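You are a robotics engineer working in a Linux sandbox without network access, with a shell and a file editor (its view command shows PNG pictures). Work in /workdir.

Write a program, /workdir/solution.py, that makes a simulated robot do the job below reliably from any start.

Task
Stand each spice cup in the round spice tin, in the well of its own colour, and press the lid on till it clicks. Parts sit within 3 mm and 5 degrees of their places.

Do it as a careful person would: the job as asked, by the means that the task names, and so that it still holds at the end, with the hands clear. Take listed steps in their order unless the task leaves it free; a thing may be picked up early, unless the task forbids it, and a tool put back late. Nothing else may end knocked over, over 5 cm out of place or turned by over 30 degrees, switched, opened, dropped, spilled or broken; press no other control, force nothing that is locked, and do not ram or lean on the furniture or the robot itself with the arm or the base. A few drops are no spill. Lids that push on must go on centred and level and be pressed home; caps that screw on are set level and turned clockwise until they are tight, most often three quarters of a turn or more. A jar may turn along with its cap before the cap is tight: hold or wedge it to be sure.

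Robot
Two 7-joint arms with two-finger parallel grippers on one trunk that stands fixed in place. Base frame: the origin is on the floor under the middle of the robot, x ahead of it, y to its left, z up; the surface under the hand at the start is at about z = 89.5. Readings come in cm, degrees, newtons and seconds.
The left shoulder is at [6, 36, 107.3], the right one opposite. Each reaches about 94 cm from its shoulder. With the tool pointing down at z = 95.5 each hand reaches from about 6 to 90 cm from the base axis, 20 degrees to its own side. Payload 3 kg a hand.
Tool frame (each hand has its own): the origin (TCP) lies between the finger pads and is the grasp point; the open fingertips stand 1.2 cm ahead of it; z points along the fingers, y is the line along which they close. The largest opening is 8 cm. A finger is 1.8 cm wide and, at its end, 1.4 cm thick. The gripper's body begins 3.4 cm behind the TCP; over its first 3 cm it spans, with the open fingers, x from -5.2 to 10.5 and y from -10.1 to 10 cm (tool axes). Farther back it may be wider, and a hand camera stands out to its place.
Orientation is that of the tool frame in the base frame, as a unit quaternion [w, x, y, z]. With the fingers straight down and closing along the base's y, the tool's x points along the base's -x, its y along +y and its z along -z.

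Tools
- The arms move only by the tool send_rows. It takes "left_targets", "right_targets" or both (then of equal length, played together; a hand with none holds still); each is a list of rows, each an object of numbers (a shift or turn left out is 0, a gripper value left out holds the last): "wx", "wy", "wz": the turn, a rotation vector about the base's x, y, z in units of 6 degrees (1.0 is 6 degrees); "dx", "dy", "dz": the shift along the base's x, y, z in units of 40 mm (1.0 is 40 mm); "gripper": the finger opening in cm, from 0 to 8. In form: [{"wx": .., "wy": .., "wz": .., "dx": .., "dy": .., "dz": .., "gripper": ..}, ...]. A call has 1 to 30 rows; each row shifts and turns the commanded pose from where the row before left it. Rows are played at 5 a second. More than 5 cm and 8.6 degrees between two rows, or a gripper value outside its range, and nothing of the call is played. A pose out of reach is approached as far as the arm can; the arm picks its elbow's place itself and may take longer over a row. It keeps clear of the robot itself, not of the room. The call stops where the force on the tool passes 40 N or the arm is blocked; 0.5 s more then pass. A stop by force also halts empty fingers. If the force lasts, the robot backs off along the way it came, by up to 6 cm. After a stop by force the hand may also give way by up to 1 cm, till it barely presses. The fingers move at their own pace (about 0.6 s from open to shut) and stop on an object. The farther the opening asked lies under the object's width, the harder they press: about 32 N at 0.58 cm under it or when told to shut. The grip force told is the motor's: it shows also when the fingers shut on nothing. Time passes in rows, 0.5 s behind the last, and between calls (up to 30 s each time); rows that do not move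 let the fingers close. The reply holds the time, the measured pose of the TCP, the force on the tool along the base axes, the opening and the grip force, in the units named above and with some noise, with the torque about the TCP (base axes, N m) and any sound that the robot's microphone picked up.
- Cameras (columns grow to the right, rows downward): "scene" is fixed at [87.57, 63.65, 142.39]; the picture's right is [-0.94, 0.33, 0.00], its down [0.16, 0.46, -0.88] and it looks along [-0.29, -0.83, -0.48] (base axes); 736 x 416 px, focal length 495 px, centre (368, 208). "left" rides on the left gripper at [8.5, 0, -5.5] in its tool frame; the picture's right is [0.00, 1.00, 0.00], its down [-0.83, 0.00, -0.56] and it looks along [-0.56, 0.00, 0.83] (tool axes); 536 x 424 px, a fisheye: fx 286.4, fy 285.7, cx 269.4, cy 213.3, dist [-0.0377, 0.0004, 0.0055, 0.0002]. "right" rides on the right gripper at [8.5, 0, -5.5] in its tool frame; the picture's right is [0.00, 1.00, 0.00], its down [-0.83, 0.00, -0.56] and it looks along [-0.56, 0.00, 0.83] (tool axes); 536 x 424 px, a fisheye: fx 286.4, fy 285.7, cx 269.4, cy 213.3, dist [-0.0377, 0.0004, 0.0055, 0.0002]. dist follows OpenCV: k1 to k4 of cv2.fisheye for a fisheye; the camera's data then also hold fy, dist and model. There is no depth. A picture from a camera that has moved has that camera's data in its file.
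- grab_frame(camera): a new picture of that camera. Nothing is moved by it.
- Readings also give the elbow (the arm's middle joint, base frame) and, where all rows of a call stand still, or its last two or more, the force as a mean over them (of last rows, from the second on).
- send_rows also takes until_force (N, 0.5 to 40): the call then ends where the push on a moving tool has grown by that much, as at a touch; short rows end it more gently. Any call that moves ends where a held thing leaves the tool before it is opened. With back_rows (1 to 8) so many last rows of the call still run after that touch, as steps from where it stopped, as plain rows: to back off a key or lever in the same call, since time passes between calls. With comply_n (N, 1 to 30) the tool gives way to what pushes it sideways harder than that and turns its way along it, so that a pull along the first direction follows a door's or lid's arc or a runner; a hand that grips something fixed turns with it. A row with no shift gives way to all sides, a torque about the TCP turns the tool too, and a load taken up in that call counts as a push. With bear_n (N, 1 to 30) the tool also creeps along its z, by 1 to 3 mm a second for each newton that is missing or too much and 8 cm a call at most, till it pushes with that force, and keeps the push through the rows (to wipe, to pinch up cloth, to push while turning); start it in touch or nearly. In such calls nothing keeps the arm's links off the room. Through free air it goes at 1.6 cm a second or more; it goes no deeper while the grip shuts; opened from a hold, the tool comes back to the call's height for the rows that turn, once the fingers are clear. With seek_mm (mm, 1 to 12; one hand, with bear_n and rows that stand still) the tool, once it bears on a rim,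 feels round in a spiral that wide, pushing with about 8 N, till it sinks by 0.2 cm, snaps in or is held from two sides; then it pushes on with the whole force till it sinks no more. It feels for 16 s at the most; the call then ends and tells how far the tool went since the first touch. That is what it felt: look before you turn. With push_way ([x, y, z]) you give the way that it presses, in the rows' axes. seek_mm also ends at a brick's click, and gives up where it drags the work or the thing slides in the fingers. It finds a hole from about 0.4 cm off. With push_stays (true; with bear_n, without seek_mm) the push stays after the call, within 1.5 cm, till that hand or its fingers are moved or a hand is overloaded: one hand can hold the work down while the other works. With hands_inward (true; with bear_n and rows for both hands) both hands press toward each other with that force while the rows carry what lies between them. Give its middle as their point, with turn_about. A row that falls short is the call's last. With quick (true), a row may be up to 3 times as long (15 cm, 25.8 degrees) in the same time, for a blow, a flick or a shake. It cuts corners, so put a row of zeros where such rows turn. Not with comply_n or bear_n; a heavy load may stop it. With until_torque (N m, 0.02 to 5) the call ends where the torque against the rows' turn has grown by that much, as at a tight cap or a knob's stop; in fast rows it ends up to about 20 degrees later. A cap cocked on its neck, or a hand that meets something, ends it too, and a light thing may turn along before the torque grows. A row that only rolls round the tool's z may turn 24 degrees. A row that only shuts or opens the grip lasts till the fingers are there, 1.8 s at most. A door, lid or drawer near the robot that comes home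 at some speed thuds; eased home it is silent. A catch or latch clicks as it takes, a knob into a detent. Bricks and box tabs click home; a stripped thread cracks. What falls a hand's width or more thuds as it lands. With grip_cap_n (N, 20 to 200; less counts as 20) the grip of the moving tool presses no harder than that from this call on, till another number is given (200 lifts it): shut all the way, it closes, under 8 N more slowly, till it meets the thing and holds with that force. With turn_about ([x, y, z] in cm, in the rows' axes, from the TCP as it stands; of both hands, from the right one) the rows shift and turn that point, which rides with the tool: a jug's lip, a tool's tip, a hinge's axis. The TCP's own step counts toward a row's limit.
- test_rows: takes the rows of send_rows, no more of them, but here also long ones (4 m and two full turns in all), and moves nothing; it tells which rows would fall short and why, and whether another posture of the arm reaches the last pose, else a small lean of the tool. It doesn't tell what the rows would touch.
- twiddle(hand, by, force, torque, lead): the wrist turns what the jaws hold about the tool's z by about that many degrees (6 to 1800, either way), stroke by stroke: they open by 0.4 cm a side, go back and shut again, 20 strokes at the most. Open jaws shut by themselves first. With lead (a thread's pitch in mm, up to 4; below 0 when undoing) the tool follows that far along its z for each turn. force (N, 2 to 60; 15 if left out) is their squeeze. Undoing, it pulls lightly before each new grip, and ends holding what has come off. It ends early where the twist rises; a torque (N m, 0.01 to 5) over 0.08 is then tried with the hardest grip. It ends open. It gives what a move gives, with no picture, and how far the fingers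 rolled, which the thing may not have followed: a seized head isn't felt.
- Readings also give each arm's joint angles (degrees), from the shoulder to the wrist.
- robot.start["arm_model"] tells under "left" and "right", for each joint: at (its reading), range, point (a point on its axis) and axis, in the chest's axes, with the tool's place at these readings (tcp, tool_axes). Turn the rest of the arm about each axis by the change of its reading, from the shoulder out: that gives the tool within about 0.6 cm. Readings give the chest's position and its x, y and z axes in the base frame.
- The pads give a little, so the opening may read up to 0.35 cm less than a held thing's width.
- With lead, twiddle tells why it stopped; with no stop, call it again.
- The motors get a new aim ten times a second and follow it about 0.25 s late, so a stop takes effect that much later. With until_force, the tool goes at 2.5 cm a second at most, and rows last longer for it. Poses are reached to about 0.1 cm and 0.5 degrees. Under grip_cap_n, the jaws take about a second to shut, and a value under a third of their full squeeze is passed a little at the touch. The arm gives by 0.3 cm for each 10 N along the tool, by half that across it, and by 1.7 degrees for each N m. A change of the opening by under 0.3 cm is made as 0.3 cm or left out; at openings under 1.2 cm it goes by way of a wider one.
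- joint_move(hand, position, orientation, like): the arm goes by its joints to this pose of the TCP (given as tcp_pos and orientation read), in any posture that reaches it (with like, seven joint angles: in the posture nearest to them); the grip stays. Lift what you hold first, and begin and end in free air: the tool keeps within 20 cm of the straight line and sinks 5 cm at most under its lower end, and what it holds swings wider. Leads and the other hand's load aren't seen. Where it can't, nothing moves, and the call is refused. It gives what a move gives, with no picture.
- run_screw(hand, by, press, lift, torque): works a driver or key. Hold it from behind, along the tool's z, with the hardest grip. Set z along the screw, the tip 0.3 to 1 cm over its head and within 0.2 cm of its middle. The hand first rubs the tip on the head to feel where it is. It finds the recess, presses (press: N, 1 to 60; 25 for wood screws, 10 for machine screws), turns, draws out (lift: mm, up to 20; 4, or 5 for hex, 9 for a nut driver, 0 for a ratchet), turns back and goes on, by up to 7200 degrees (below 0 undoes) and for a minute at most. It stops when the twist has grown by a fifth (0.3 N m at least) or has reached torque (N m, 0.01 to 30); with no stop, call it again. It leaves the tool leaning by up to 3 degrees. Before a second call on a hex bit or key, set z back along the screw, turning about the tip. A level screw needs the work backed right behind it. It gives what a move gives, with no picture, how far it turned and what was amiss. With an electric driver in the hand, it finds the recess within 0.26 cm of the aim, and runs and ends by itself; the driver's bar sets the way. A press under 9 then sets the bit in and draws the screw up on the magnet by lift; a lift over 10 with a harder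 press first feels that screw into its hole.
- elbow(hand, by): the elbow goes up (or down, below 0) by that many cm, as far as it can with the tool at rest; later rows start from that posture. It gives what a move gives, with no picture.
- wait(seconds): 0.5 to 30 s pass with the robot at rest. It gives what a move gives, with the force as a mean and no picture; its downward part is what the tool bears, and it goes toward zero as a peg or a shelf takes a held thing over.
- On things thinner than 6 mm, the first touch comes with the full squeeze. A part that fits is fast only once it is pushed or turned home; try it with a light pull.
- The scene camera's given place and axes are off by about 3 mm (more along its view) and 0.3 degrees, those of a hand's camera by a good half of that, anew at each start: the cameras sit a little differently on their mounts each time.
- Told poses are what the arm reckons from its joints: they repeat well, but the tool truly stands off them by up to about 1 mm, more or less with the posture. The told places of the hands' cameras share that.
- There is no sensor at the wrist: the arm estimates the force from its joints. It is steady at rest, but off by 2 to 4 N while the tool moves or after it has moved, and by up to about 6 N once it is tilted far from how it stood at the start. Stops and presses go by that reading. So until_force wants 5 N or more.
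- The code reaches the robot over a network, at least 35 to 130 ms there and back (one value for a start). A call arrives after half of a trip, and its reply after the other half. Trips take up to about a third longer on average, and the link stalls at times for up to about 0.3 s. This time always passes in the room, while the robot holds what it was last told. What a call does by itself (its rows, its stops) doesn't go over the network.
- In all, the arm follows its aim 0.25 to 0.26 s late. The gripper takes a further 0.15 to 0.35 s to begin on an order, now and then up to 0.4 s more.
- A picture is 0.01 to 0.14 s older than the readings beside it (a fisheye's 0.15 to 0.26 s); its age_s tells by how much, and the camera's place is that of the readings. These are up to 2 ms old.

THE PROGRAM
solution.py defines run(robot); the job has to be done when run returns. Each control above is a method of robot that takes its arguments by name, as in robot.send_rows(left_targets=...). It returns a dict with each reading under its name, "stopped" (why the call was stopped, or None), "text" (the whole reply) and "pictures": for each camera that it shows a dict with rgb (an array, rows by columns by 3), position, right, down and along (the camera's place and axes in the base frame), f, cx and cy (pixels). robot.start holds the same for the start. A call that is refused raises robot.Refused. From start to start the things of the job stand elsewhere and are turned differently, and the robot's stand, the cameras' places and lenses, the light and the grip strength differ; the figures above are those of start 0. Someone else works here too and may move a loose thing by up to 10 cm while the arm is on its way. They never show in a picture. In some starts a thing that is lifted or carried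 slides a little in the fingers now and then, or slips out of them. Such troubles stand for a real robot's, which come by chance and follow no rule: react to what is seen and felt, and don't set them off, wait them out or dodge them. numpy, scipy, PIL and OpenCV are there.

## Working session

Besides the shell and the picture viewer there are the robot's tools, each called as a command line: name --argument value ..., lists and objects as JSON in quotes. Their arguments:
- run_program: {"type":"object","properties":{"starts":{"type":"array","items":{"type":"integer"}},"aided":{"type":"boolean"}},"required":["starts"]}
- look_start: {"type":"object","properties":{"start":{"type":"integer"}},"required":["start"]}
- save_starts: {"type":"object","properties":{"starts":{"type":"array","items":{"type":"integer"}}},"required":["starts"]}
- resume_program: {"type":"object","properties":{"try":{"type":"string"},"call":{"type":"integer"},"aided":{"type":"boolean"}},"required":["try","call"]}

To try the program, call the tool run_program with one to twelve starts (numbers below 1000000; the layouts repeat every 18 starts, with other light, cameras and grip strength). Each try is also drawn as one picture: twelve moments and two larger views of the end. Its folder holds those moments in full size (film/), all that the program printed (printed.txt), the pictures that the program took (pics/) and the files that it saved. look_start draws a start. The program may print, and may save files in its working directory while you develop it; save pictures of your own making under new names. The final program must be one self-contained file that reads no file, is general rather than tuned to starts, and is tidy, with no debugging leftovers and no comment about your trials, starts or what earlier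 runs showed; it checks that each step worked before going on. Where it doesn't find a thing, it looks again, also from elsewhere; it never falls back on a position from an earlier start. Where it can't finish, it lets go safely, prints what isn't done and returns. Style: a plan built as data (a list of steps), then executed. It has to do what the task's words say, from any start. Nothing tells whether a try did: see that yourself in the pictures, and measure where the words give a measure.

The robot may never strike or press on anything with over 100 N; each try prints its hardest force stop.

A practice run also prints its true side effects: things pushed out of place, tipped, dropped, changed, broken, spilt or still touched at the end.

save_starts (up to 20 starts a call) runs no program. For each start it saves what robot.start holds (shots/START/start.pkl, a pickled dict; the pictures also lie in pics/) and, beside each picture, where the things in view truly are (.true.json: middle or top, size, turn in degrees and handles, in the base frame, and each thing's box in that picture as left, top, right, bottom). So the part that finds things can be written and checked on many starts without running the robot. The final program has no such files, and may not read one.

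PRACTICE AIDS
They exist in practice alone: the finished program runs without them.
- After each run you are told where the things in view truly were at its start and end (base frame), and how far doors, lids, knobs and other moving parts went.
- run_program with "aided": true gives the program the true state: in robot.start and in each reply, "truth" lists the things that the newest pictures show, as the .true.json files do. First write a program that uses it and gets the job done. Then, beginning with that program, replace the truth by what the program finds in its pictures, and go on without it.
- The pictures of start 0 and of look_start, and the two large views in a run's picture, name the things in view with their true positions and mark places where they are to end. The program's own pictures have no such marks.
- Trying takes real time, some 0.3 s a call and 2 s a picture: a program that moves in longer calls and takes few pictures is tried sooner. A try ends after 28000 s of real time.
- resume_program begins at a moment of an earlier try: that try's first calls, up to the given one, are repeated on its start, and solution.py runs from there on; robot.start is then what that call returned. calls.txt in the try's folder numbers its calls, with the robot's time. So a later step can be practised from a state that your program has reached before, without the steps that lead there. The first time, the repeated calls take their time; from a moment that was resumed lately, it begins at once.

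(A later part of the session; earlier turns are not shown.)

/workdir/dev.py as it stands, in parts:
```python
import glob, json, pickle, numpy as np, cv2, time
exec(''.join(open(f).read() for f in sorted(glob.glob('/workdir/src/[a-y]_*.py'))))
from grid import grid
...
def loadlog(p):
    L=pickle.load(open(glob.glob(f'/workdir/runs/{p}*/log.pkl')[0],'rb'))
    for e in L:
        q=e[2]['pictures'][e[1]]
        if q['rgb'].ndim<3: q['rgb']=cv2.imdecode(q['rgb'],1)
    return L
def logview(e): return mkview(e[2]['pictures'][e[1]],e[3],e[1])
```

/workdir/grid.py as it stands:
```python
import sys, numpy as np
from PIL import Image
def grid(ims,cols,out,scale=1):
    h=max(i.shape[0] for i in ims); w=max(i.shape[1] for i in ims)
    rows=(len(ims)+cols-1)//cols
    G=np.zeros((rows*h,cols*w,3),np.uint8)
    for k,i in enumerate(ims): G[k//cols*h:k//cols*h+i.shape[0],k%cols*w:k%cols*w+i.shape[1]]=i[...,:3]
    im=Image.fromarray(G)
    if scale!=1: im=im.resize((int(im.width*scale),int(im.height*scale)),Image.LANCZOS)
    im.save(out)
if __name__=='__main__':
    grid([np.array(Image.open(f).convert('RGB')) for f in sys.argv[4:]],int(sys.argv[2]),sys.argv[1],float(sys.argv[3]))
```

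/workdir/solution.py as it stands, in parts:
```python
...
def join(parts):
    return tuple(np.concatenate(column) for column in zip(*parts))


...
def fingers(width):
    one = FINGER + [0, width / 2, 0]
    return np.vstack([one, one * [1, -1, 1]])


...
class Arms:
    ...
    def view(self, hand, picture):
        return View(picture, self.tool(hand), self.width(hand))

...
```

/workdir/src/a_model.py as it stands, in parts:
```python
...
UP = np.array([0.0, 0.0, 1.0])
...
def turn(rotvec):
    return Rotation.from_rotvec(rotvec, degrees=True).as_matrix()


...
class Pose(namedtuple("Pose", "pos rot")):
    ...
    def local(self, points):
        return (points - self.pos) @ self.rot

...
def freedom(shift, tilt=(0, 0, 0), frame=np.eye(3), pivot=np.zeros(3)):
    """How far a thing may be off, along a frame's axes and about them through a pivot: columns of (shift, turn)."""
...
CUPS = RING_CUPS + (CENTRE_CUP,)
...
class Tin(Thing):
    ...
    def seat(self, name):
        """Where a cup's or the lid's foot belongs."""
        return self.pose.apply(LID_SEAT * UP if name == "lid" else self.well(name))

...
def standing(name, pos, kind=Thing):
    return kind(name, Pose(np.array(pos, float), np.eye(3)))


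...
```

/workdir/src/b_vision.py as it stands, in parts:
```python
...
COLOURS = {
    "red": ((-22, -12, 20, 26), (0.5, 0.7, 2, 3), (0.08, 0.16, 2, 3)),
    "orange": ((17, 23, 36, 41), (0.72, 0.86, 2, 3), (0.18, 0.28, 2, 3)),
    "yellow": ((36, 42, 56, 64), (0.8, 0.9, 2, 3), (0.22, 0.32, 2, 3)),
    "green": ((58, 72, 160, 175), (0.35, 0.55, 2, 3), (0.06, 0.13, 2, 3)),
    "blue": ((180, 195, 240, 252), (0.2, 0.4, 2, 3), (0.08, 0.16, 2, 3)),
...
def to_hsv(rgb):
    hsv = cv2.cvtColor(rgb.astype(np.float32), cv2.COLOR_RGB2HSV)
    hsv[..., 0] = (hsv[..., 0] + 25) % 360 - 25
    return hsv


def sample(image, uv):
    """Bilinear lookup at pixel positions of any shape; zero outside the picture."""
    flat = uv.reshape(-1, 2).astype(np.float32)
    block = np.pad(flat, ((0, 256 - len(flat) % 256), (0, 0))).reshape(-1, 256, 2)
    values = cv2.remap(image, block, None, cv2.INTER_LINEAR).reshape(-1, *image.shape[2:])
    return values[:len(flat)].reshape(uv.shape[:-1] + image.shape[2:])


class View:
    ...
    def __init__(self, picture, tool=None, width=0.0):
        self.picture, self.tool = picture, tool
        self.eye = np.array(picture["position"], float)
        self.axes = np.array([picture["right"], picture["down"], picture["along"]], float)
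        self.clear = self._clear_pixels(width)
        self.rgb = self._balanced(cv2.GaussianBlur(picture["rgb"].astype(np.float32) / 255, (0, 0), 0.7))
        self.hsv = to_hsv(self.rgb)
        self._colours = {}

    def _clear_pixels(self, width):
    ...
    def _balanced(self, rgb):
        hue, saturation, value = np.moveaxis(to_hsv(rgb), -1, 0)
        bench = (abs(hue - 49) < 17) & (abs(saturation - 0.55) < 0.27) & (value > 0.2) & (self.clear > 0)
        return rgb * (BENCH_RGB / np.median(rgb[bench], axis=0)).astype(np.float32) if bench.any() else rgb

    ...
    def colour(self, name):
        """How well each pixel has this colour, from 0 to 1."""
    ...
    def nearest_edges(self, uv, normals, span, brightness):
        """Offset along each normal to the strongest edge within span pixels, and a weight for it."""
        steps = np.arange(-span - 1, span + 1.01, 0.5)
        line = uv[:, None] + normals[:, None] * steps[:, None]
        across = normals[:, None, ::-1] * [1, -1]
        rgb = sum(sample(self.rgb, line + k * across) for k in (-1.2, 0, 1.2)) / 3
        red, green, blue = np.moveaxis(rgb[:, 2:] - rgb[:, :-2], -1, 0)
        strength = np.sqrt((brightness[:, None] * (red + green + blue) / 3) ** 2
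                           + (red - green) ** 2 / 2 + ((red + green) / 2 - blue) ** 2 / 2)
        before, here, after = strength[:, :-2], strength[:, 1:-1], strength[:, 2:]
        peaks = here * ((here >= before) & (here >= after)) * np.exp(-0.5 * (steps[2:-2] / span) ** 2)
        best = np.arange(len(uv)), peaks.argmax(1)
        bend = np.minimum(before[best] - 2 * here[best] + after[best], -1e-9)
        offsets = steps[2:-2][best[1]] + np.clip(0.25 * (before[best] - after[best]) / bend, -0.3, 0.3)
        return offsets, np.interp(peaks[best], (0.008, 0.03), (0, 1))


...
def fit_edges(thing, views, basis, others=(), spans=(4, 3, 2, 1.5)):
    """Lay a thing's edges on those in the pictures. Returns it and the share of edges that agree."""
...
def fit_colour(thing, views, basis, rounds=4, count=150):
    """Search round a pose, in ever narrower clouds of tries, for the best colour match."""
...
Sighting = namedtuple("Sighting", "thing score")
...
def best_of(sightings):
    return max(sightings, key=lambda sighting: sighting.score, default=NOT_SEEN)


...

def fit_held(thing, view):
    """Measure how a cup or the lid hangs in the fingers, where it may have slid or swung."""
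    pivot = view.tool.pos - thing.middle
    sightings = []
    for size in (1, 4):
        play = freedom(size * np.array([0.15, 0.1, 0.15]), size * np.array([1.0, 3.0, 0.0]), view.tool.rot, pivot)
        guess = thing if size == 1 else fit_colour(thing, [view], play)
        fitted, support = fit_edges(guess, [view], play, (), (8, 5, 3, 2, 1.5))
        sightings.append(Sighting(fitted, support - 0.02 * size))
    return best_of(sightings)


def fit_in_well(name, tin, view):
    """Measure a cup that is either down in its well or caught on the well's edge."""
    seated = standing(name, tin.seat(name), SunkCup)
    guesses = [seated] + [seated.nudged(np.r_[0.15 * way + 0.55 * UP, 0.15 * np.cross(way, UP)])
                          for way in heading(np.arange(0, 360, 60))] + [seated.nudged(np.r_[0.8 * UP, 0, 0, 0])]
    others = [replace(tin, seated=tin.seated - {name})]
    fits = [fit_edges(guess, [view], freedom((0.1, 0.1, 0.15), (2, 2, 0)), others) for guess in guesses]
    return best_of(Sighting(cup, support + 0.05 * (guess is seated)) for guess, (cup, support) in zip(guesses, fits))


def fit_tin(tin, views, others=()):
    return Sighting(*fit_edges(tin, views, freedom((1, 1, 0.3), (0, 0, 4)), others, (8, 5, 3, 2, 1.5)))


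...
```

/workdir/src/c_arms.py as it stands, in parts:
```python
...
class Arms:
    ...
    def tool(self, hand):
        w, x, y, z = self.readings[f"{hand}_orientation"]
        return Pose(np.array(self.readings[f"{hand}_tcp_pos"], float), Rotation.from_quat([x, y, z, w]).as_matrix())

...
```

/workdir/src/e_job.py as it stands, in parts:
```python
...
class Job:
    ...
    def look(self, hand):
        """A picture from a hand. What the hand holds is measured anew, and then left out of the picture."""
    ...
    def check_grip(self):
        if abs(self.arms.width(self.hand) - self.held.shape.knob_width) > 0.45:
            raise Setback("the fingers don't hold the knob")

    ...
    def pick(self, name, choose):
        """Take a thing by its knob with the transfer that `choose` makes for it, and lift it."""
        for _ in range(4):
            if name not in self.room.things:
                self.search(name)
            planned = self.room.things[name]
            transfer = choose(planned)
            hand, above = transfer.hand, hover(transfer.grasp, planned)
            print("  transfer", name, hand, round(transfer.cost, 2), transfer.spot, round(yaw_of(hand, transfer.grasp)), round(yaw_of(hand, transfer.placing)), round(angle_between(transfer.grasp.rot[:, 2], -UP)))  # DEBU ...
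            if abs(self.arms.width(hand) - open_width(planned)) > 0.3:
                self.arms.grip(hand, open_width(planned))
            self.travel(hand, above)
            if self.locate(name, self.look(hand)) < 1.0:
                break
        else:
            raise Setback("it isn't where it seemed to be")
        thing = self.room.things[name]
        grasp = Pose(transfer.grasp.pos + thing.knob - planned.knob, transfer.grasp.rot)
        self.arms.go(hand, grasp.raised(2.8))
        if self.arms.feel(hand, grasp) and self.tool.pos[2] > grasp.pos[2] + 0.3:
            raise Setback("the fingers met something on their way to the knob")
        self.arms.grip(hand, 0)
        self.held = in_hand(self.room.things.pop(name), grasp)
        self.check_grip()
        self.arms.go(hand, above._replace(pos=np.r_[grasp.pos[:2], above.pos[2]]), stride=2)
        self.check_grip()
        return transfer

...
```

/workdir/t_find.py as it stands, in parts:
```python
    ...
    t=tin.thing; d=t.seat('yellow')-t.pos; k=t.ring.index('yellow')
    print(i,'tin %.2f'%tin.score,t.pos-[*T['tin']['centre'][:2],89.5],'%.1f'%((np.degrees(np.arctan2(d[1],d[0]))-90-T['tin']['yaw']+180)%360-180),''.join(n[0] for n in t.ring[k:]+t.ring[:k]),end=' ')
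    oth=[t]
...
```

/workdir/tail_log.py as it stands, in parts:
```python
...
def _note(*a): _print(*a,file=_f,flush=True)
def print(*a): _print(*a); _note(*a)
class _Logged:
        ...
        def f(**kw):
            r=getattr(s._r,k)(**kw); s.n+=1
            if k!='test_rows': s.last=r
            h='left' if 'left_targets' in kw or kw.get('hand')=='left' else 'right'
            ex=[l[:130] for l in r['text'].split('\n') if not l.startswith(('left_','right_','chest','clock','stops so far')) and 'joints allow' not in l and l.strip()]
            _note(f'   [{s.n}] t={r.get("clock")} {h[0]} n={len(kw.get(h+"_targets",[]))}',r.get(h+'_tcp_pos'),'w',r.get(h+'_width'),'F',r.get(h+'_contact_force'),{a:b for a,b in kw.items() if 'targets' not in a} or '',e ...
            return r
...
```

run_program --starts '[0]'

```text
start 0: the program ran to its end; ended at 348 s after 169 calls; force stops 0; side effects: none; picture: runs/006_start0/film.png
truly, at the start (base frame, cm): spice tin middle [73.9, -26.9, 92.3], turned 170.0 degrees; turmeric cup middle [71.4, 15.7, 91.9], turned 108.0 degrees; chilli cup middle [76.9, -10.3, 91.9], turned -35.0 degrees; elachi cup middle [66.8, -10.4, 91.9], turned 87.0 degrees; salt cup middle [75.1, -0.5, 91.9], turned 48.0 degrees; jeera cup middle [59.8, -9.6, 91.9], turned -163.0 degrees; pepper cup middle [87.3, 12.8, 91.9], turned -55.0 degrees; cloves cup middle [61.3, -0.1, 91.9], turned -108.0 degrees; masala cup middle [61.0, 10.1, 91.9], turned -82.0 degrees; spice tin lid middle [73.5, -50.5, 91.5], turned 18.0 degrees; water jug middle [95.0, -19.3, 97.0], turned 90.0 degrees
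truly, at the end (base frame, cm): spice tin middle [73.9, -26.9, 92.3], turned 170.0 degrees; turmeric cup middle [72.9, -32.6, 92.3], turned 133.0 degrees; chilli cup middle [77.8, -31.3, 92.3], turned -98.0 degrees; elachi cup middle [79.8, -26.7, 92.3], turned 47.0 degrees; salt cup middle [77.4, -22.1, 92.3], turned 49.0 degrees; jeera cup middle [72.4, -21.3, 92.3], turned -114.0 degrees; pepper cup middle [68.5, -24.6, 92.3], turned -95.0 degrees; cloves cup middle [68.9, -29.7, 92.3], turned -128.0 degrees; masala cup middle [74.0, -26.9, 92.3], turned -82.0 degrees; spice tin lid middle [73.9, -26.9, 95.9], turned 18.0 degrees
truly, parts that move: third bench drawer slides from 0 (shut) to 390 (open) mm: 0 at the start, 0 to 0 on the way, 0 at the end; roti press lid turns from 0 (shut) to 100 (open) degrees: 100 at the start, 100 to 100 on the way, 100 at the end; dial turns from 0 (shut) to 355 (open) degrees: 0 at the start, 0 to 0 on the way, 0 at the end; fourth bench drawer slides from 0 (shut) to 390 (open) mm: 0 at the start, 0 to 0 on the way, 0 at the end; filter tap turns from 0 (shut) to 50 (open) degrees: -0 at the start, -0 to -0 on the way, -0 at the end; kitchen scale tare button slides from 0 (shut) to 2 (open) mm: -0 at the start, -0 to -0 on the way, -0 at the end
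0.05 -0.16 -0.16] [ 0.    0.96 57.29]
  find tin 0.75 [ 73.92 -27.13  89.68]
  short 0.01 [0.03 0.01 0.01]
  find tin 0.79 [ 73.93 -27.1   89.7 ]
  seated? orange 0.98 [ 0.02  0.04 -0.02] 0.1
Done: stand the orange cup in its well.
  transfer red right 1.55 None 40 -20 0
  find red 0.89 [ 76.9  -10.5   89.53]
  held 0.9163859626986184 [ 0.01 -0.21 -0.14] [ 0.27 -0.2  57.3 ]
  find tin 0.84 [ 73.7  -27.03  89.67]
  short 0.02 [ 0.03 -0.02  0.02]
  find tin 0.81 [ 73.71 -27.04  89.66]
  seated? red 0.92 [-0.03 -0.02 -0.03] 0.2
Done: stand the red cup in its well.
  transfer white right 1.02 None 40 40 0
  find white 0.94 [75.09 -0.7  89.54]
  held 0.9139594338197805 [ 0.06 -0.16 -0.2 ] [ 0.15  0.3  57.3 ]
  find tin 0.77 [ 73.86 -27.12  89.67]
  short 0.65 [-0.07  0.    0.65]
  find tin 0.78 [ 73.88 -27.13  89.64]
  seated? white 0.79 [-0.01  0.04 -0.03] 0.1
Done: stand the white cup in its well.
  transfer yellow right 2.52 None 60 80 18
  find yellow 0.93 [71.46 15.45 89.55]
  held 0.98 [ 0.05 -0.09  0.02] [-0.11 -0.27 57.3 ]
  find tin 0.77 [ 73.97 -27.1   89.61]
  short 0.11 [ 0.02 -0.07  0.11]
  find tin 0.85 [ 74.   -27.08  89.6 ]
  seated? yellow 0.89 [0.01 0.02 0.05] 0.3
Done: stand the yellow cup in its well.
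  transfer black left 0.81 [69.   0.  89.5] -30 -30 18
  find black 0.7 [87.51 12.66 89.46]
  held 0.70990364671217 [-0.04  0.05  0.17] [-0.3   0.56 57.3 ]
  transfer black right 1.33 None 50 10 0
  find black 0.7 [68.67 -0.06 89.52]
  held 0.4485668614098721 [ 0.25 -0.14 -0.06] [-4.13  0.34 57.15]
  find tin 0.75 [ 73.81 -27.1   89.66]
  held 0.48086418993410107 [ 0.3  -0.13 -0.06] [-0.97 -0.27 57.29]
  find tin 0.76 [ 73.81 -27.11  89.65]
  short 0.04 [-0.01  0.03  0.04]
  find tin 0.72 [ 73.8  -27.07  89.64]
  seated? black 0.25 [-0.07 -0.01 -0.02] 1.5
Done: stand the black cup in its well.
  find tin 0.72 [ 73.78 -27.08  89.67]
  seated? yellow 0.9 [ 0.07 -0.   -0.04] 1.0
  seated? red 0.8 [-0.1  -0.01 -0.  ] 1.0
  seated? green 0.69 [ 0.01 -0.09 -0.02] 0.5
  seated? blue 0.95 [ 0.02  0.02 -0.03] 0.2
  seated? purple 0.88 [0.06 0.02 0.02] 0.4
  seated? black 0.16 [-0.03 -0.03 -0.05] 0.7
  seated? white 0.97 [-0.04  0.    0.01] 0.4
  seated? orange 1.02 [ 0.06  0.04 -0.02] 0.4
  transfer lid right 0.02 None 10 10 0
  find lid 0.78 [ 73.4  -50.71  89.62]
  held 0.8369124742387196 [ 0.04 -0.15 -0.03] [-0.91  0.15 57.29]
  lid short [ 0.01 -0.01  0.18]
  lid [ 0.08  0.   -0.16] ['heard: snap']
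Done: press the lid on.
Done: take the hands away.
```

```bash
cd /workdir && grep -n "pic\|black" runs/006_start0/trace.txt | tail -22 | cut -c1-100; cat > show.py <<'E'
from dev import *
import sys
L=loadlog(sys.argv[1]); ims=[]
for k in sys.argv[4:]:
    v=logview(L[int(k)]); im=np.clip((v.picture['rgb']/255.)**.7*255,0,255).astype(np.uint8); im=cv2.resize(im,(536,424)) ; cv2.putText(im,k,(5,25),0,.8,(255,255,0),2); ims.append(im)
grid(ims,int(sys.argv[2]),'view/show.png',float(sys.argv[3]))
E
python show.py 006_start0 3 1 -6 -5 -4 -3 -2 -1
```

```text
149:   [96] pic 24 right
158:   [102] pic 25 right
165:   [105] pic 26 right
172:   [111] pic 27 right
181:   [117] pic 28 right
185:  transfer black left 0.81 [69.   0.  89.5] -30 -30 18
189:   [121] pic 29 left
190:  find black 0.7 [87.51 12.66 89.46]
196:   [127] pic 30 left
202:  transfer black right 1.33 None 50 10 0
206:   [135] pic 31 right
207:  find black 0.7 [68.67 -0.06 89.52]
213:   [141] pic 32 right
217:   [143] pic 33 right
226:   [149] pic 34 right
228:  seated? black 0.25 [-0.07 -0.01 -0.02] 1.5
229:Done: stand the black cup in its well.
232:   [152] pic 35 right
239:  seated? black 0.16 [-0.03 -0.03 -0.05] 0.7
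244:   [154] pic 36 right
251:   [160] pic 37 right
261:   [167] pic 38 right
```

View /workdir/runs/006_start0/film.png

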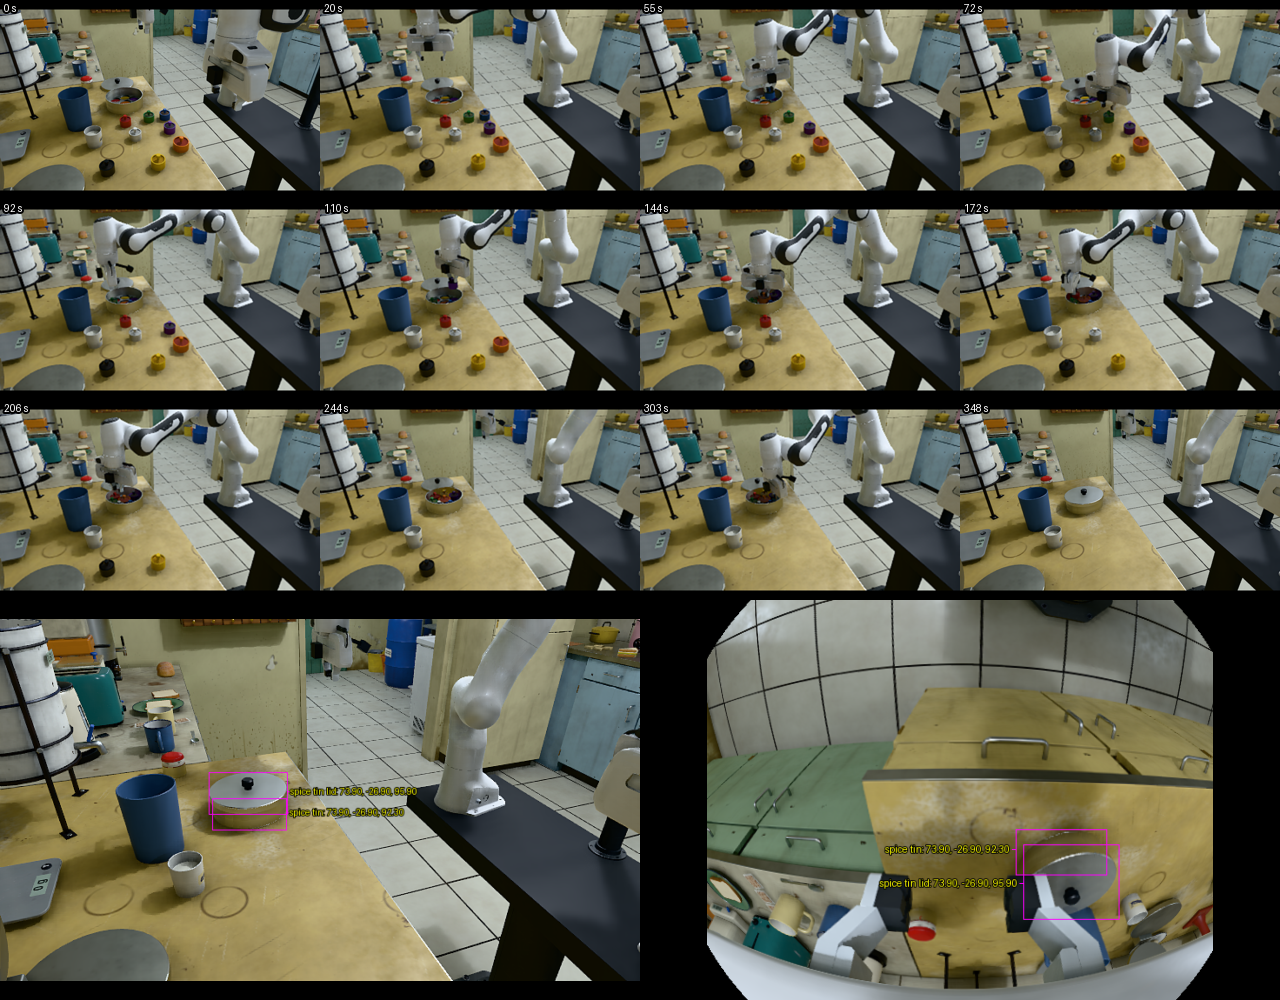

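View /workdir/view/show.png

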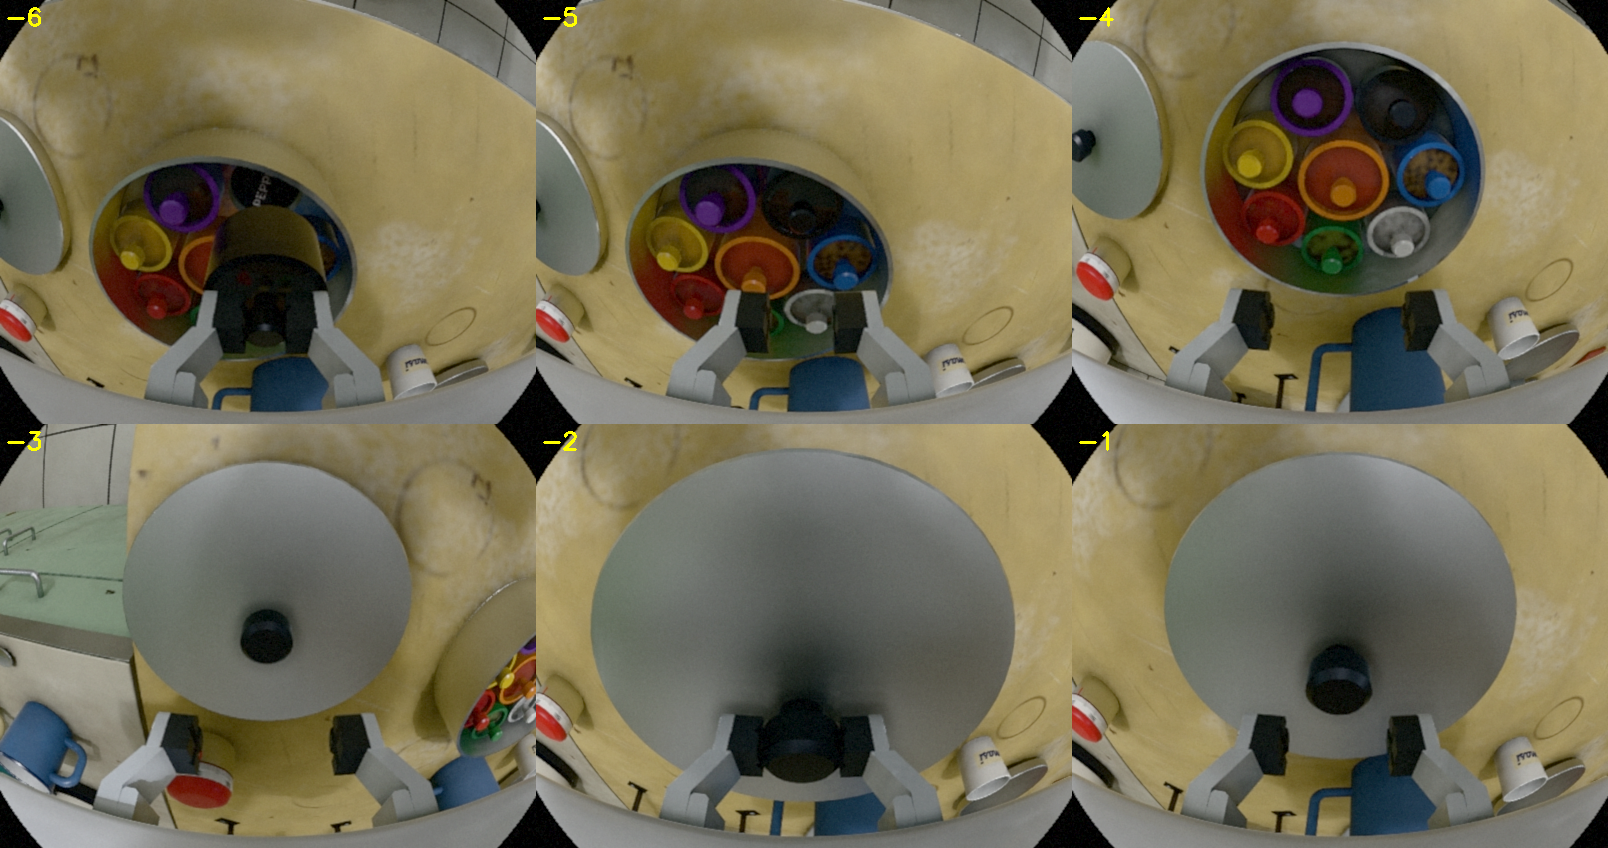

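```bash
cd /workdir && cat > t_gam.py <<'E'
from dev import *
L=loadlog('006_start0')
ring=('yellow','red','green','white','blue','black','purple')
for gam,sg in ((1,.7),(.6,.7),(.5,.9),(.4,.9)):
    print('gamma',gam,sg)
    def V(k):
        v=logview(L[k]); [v.colour(c) for c in COLOURS]
        v.rgb=(v._balanced(cv2.GaussianBlur(v.picture["rgb"].astype(np.float32) / 255, (0, 0), sg))/.45)**gam*.45/gam**.5; return v
    tin=Tin('tin',Pose(np.array([73.8,-27.1,89.65]),turn(260*UP)),ring,frozenset(CUPS))
    for k in (34,35):
        v=V(k); t=fit_tin(tin,[v]); print('  tin %.2f'%t.score,t.thing.pos,end=' ')
        for n in ('black','green','white','purple','red'):
            c,s=fit_in_well(n,t.thing,v); print(n,'%.2f %.2f %.1f'%(s,np.linalg.norm(c.pos-t.thing.seat(n)),c.tilt),end=' ')
        # wrong hypotheses
        print('| wrong black',['%.2f'%fit_edges(standing('black',t.thing.seat('black')+d,SunkCup),[v],freedom((.05,.05,.05)),[replace(t.thing,seated=frozenset(CUPS)-{'black'})])[1] for d in ([0,0,.9],[.5,0,0],[0,.6,0],[0,-.6,.9])])
    for k in (30,32,33):
        v=V(k); c=standing('black',v.tool.pos-4.55*UP); f=fit_held(c,v); print('  held %.2f'%f.score,v.tool.local(f.thing.knob),v.tool.local(f.thing.pos),f.thing.axis*57.3)
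E
python t_gam.py
```

```text
gamma 1 0.7
  tin 0.72 [ 73.8  -27.07  89.64] black 0.25 0.07 1.5 green 0.05 0.00 0.0 white 0.93 0.05 0.4 purple 0.79 0.08 0.9 red 0.68 0.06 0.4 | wrong black ['0.12', '0.10', '0.07', '0.14']
  tin 0.73 [ 73.78 -27.08  89.66] black 0.16 0.06 0.7 green 0.68 0.09 0.4 white 0.97 0.05 0.4 purple 0.88 0.06 0.3 red 0.80 0.10 1.0 | wrong black ['0.13', '0.08', '0.05', '0.12']
  held 0.74 [-0.04  0.05  0.17] [1.34 0.04 4.5 ] [-0.28  0.51 57.3 ]
  held 0.46 [ 0.24 -0.15 -0.05] [-0.06 -0.2   4.49] [-4.08  0.12 57.15]
  held 0.50 [ 0.21 -0.09  0.02] [-0.1  -0.2   4.56] [-0.39  0.52 57.3 ]
gamma 0.6 0.7
  tin 0.77 [ 73.82 -27.08  89.64] black 0.62 0.10 1.5 green 0.05 0.00 0.0 white 0.98 0.05 0.4 purple 0.86 0.10 1.2 red 0.75 0.03 0.6 | wrong black ['0.25', '0.38', '0.22', '0.20']
  tin 0.74 [ 73.77 -27.08  89.68] black 0.50 0.09 0.7 green 0.86 0.12 0.8 white 0.97 0.04 0.4 purple 0.90 0.13 0.9 red 0.86 0.10 1.5 | wrong black ['0.33', '0.17', '0.16', '0.21']
  held 0.89 [-0.04  0.05  0.18] [1.31 0.04 4.53] [-0.58  0.71 57.29]
  held 0.52 [ 0.35 -0.16 -0.21] [ 0.03 -0.19  4.33] [-4.44 -0.07 57.13]
  held 0.53 [ 0.37 -0.14 -0.17] [ 0.01 -0.21  4.36] [-0.89 -0.04 57.29]
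gamma 0.5 0.9
  tin 0.71 [ 73.82 -27.08  89.64] black 0.65 0.10 1.3 green 0.05 0.00 0.0 white 0.93 0.04 0.5 purple 0.76 0.12 1.5 red 0.73 0.03 0.9 | wrong black ['0.26', '0.40', '0.25', '0.20']
  tin 0.68 [ 73.76 -27.08  89.7 ] black 0.50 0.09 0.7 green 0.84 0.14 1.0 white 0.96 0.03 0.5 purple 0.83 0.21 1.6 red 0.82 0.11 1.7 | wrong black ['0.34', '0.20', '0.18', '0.22']
  held 0.90 [-0.05  0.05  0.2 ] [1.29 0.04 4.54] [-0.65  0.79 57.29]
  held 0.50 [ 0.37 -0.16 -0.22] [ 0.05 -0.19  4.31] [-4.49 -0.24 57.12]
  held 0.53 [ 0.39 -0.14 -0.21] [ 0.05 -0.2   4.33] [-0.66 -0.16 57.3 ]
gamma 0.4 0.9
  tin 0.68 [ 73.83 -27.08  89.64] black 0.73 0.10 0.7 green 0.05 0.00 0.0 white 0.90 0.05 0.6 purple 0.76 0.14 1.7 red 0.79 0.04 1.0 | wrong black ['0.35', '0.49', '0.32', '0.28']
  tin 0.66 [ 73.76 -27.08  89.71] black 0.61 0.10 0.9 green 0.84 0.14 1.0 white 0.94 0.03 0.6 purple 0.78 0.25 2.4 red 0.83 0.12 2.1 | wrong black ['0.39', '0.27', '0.25', '0.25']
  held 0.93 [-0.06  0.05  0.21] [1.27 0.03 4.56] [-0.81  0.89 57.29]
  held 0.50 [ 0.37 -0.16 -0.23] [ 0.08 -0.19  4.31] [-4.09 -0.09 57.15]
  held 0.61 [ 0.4  -0.13 -0.26] [ 0.09 -0.2   4.28] [-0.35  0.09 57.3 ]
```

```bash
cd /workdir && python - <<'E'
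b=open('src/b_vision.py').read()
b=b.replace('''        self.rgb = self._balanced(cv2.GaussianBlur(picture["rgb"].astype(np.float32) / 255, (0, 0), 0.7))
        self.hsv = to_hsv(self.rgb)
''','''        rgb = self._balanced(cv2.GaussianBlur(picture["rgb"].astype(np.float32) / 255, (0, 0), 0.7))
        self.hsv = to_hsv(rgb)
        self.tones = rgb ** 0.6                    # brings out the edges of dark things
''').replace("sample(self.rgb, line","sample(self.tones, line")
i=b.index('def fit_held'); j=b.index('def fit_in_well')
b=b[:i]+'''def fit_held(thing, view):
    """Measure how a cup or the lid hangs in the fingers. A slide or swing counts only if it shows clearly."""
    sightings = []
    for size, doubt in (0.15, 0.0), (1, 0.04), (4, 0.1):
        play = freedom(size * np.array([0.15, 0.1, 0.15]), size * np.array([1.0, 3.0, 0.0]),
                       view.tool.rot, view.tool.pos - thing.middle)
        guess = fit_colour(thing, [view], play) if size > 1 else thing
        fitted, support = fit_edges(guess, [view], play, (), (8, 5, 3, 2, 1.5) if size >= 1 else (3, 2, 1.5))
        sightings.append(Sighting(fitted, support - doubt))
    return best_of(sightings)


'''+b[j:]
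open('src/b_vision.py','w').write(b)
e=open('src/e_job.py').read()
e=e.replace('''stride=2)
        self.check_grip()
        return transfer''','''stride=2)
        self.look(hand)
        return transfer''')
open('src/e_job.py','w').write(e)
E
cat > mk.py <<'E'
import glob,sys,re
src=''.join(open(f).read() for f in sorted(glob.glob('/workdir/src/[a-y]_*.py')))
if len(sys.argv)>1: src='\n'.join(l.replace('print(','_note(') if l.endswith('# DEBUG') else l for l in src.split('\n'))
else: src='\n'.join(l for l in src.split('\n') if not l.endswith('# DEBUG'))
for t in sys.argv[1:]: src+='\n\n'+open('/workdir/'+t).read()
open('/workdir/solution.py','w').write(src)
compile(src,'s','exec'); print(len(src.split('\n')),'lines')
E
sed -i 's/^def print(\*a): _print(\*a); _note(\*a)/def print(*a):\n    _note(*a)\n    if not a[0].startswith("Done"): _print(*a)/' tail_log.py; python mk.py tail_log.py
```

```text
1270 lines
```

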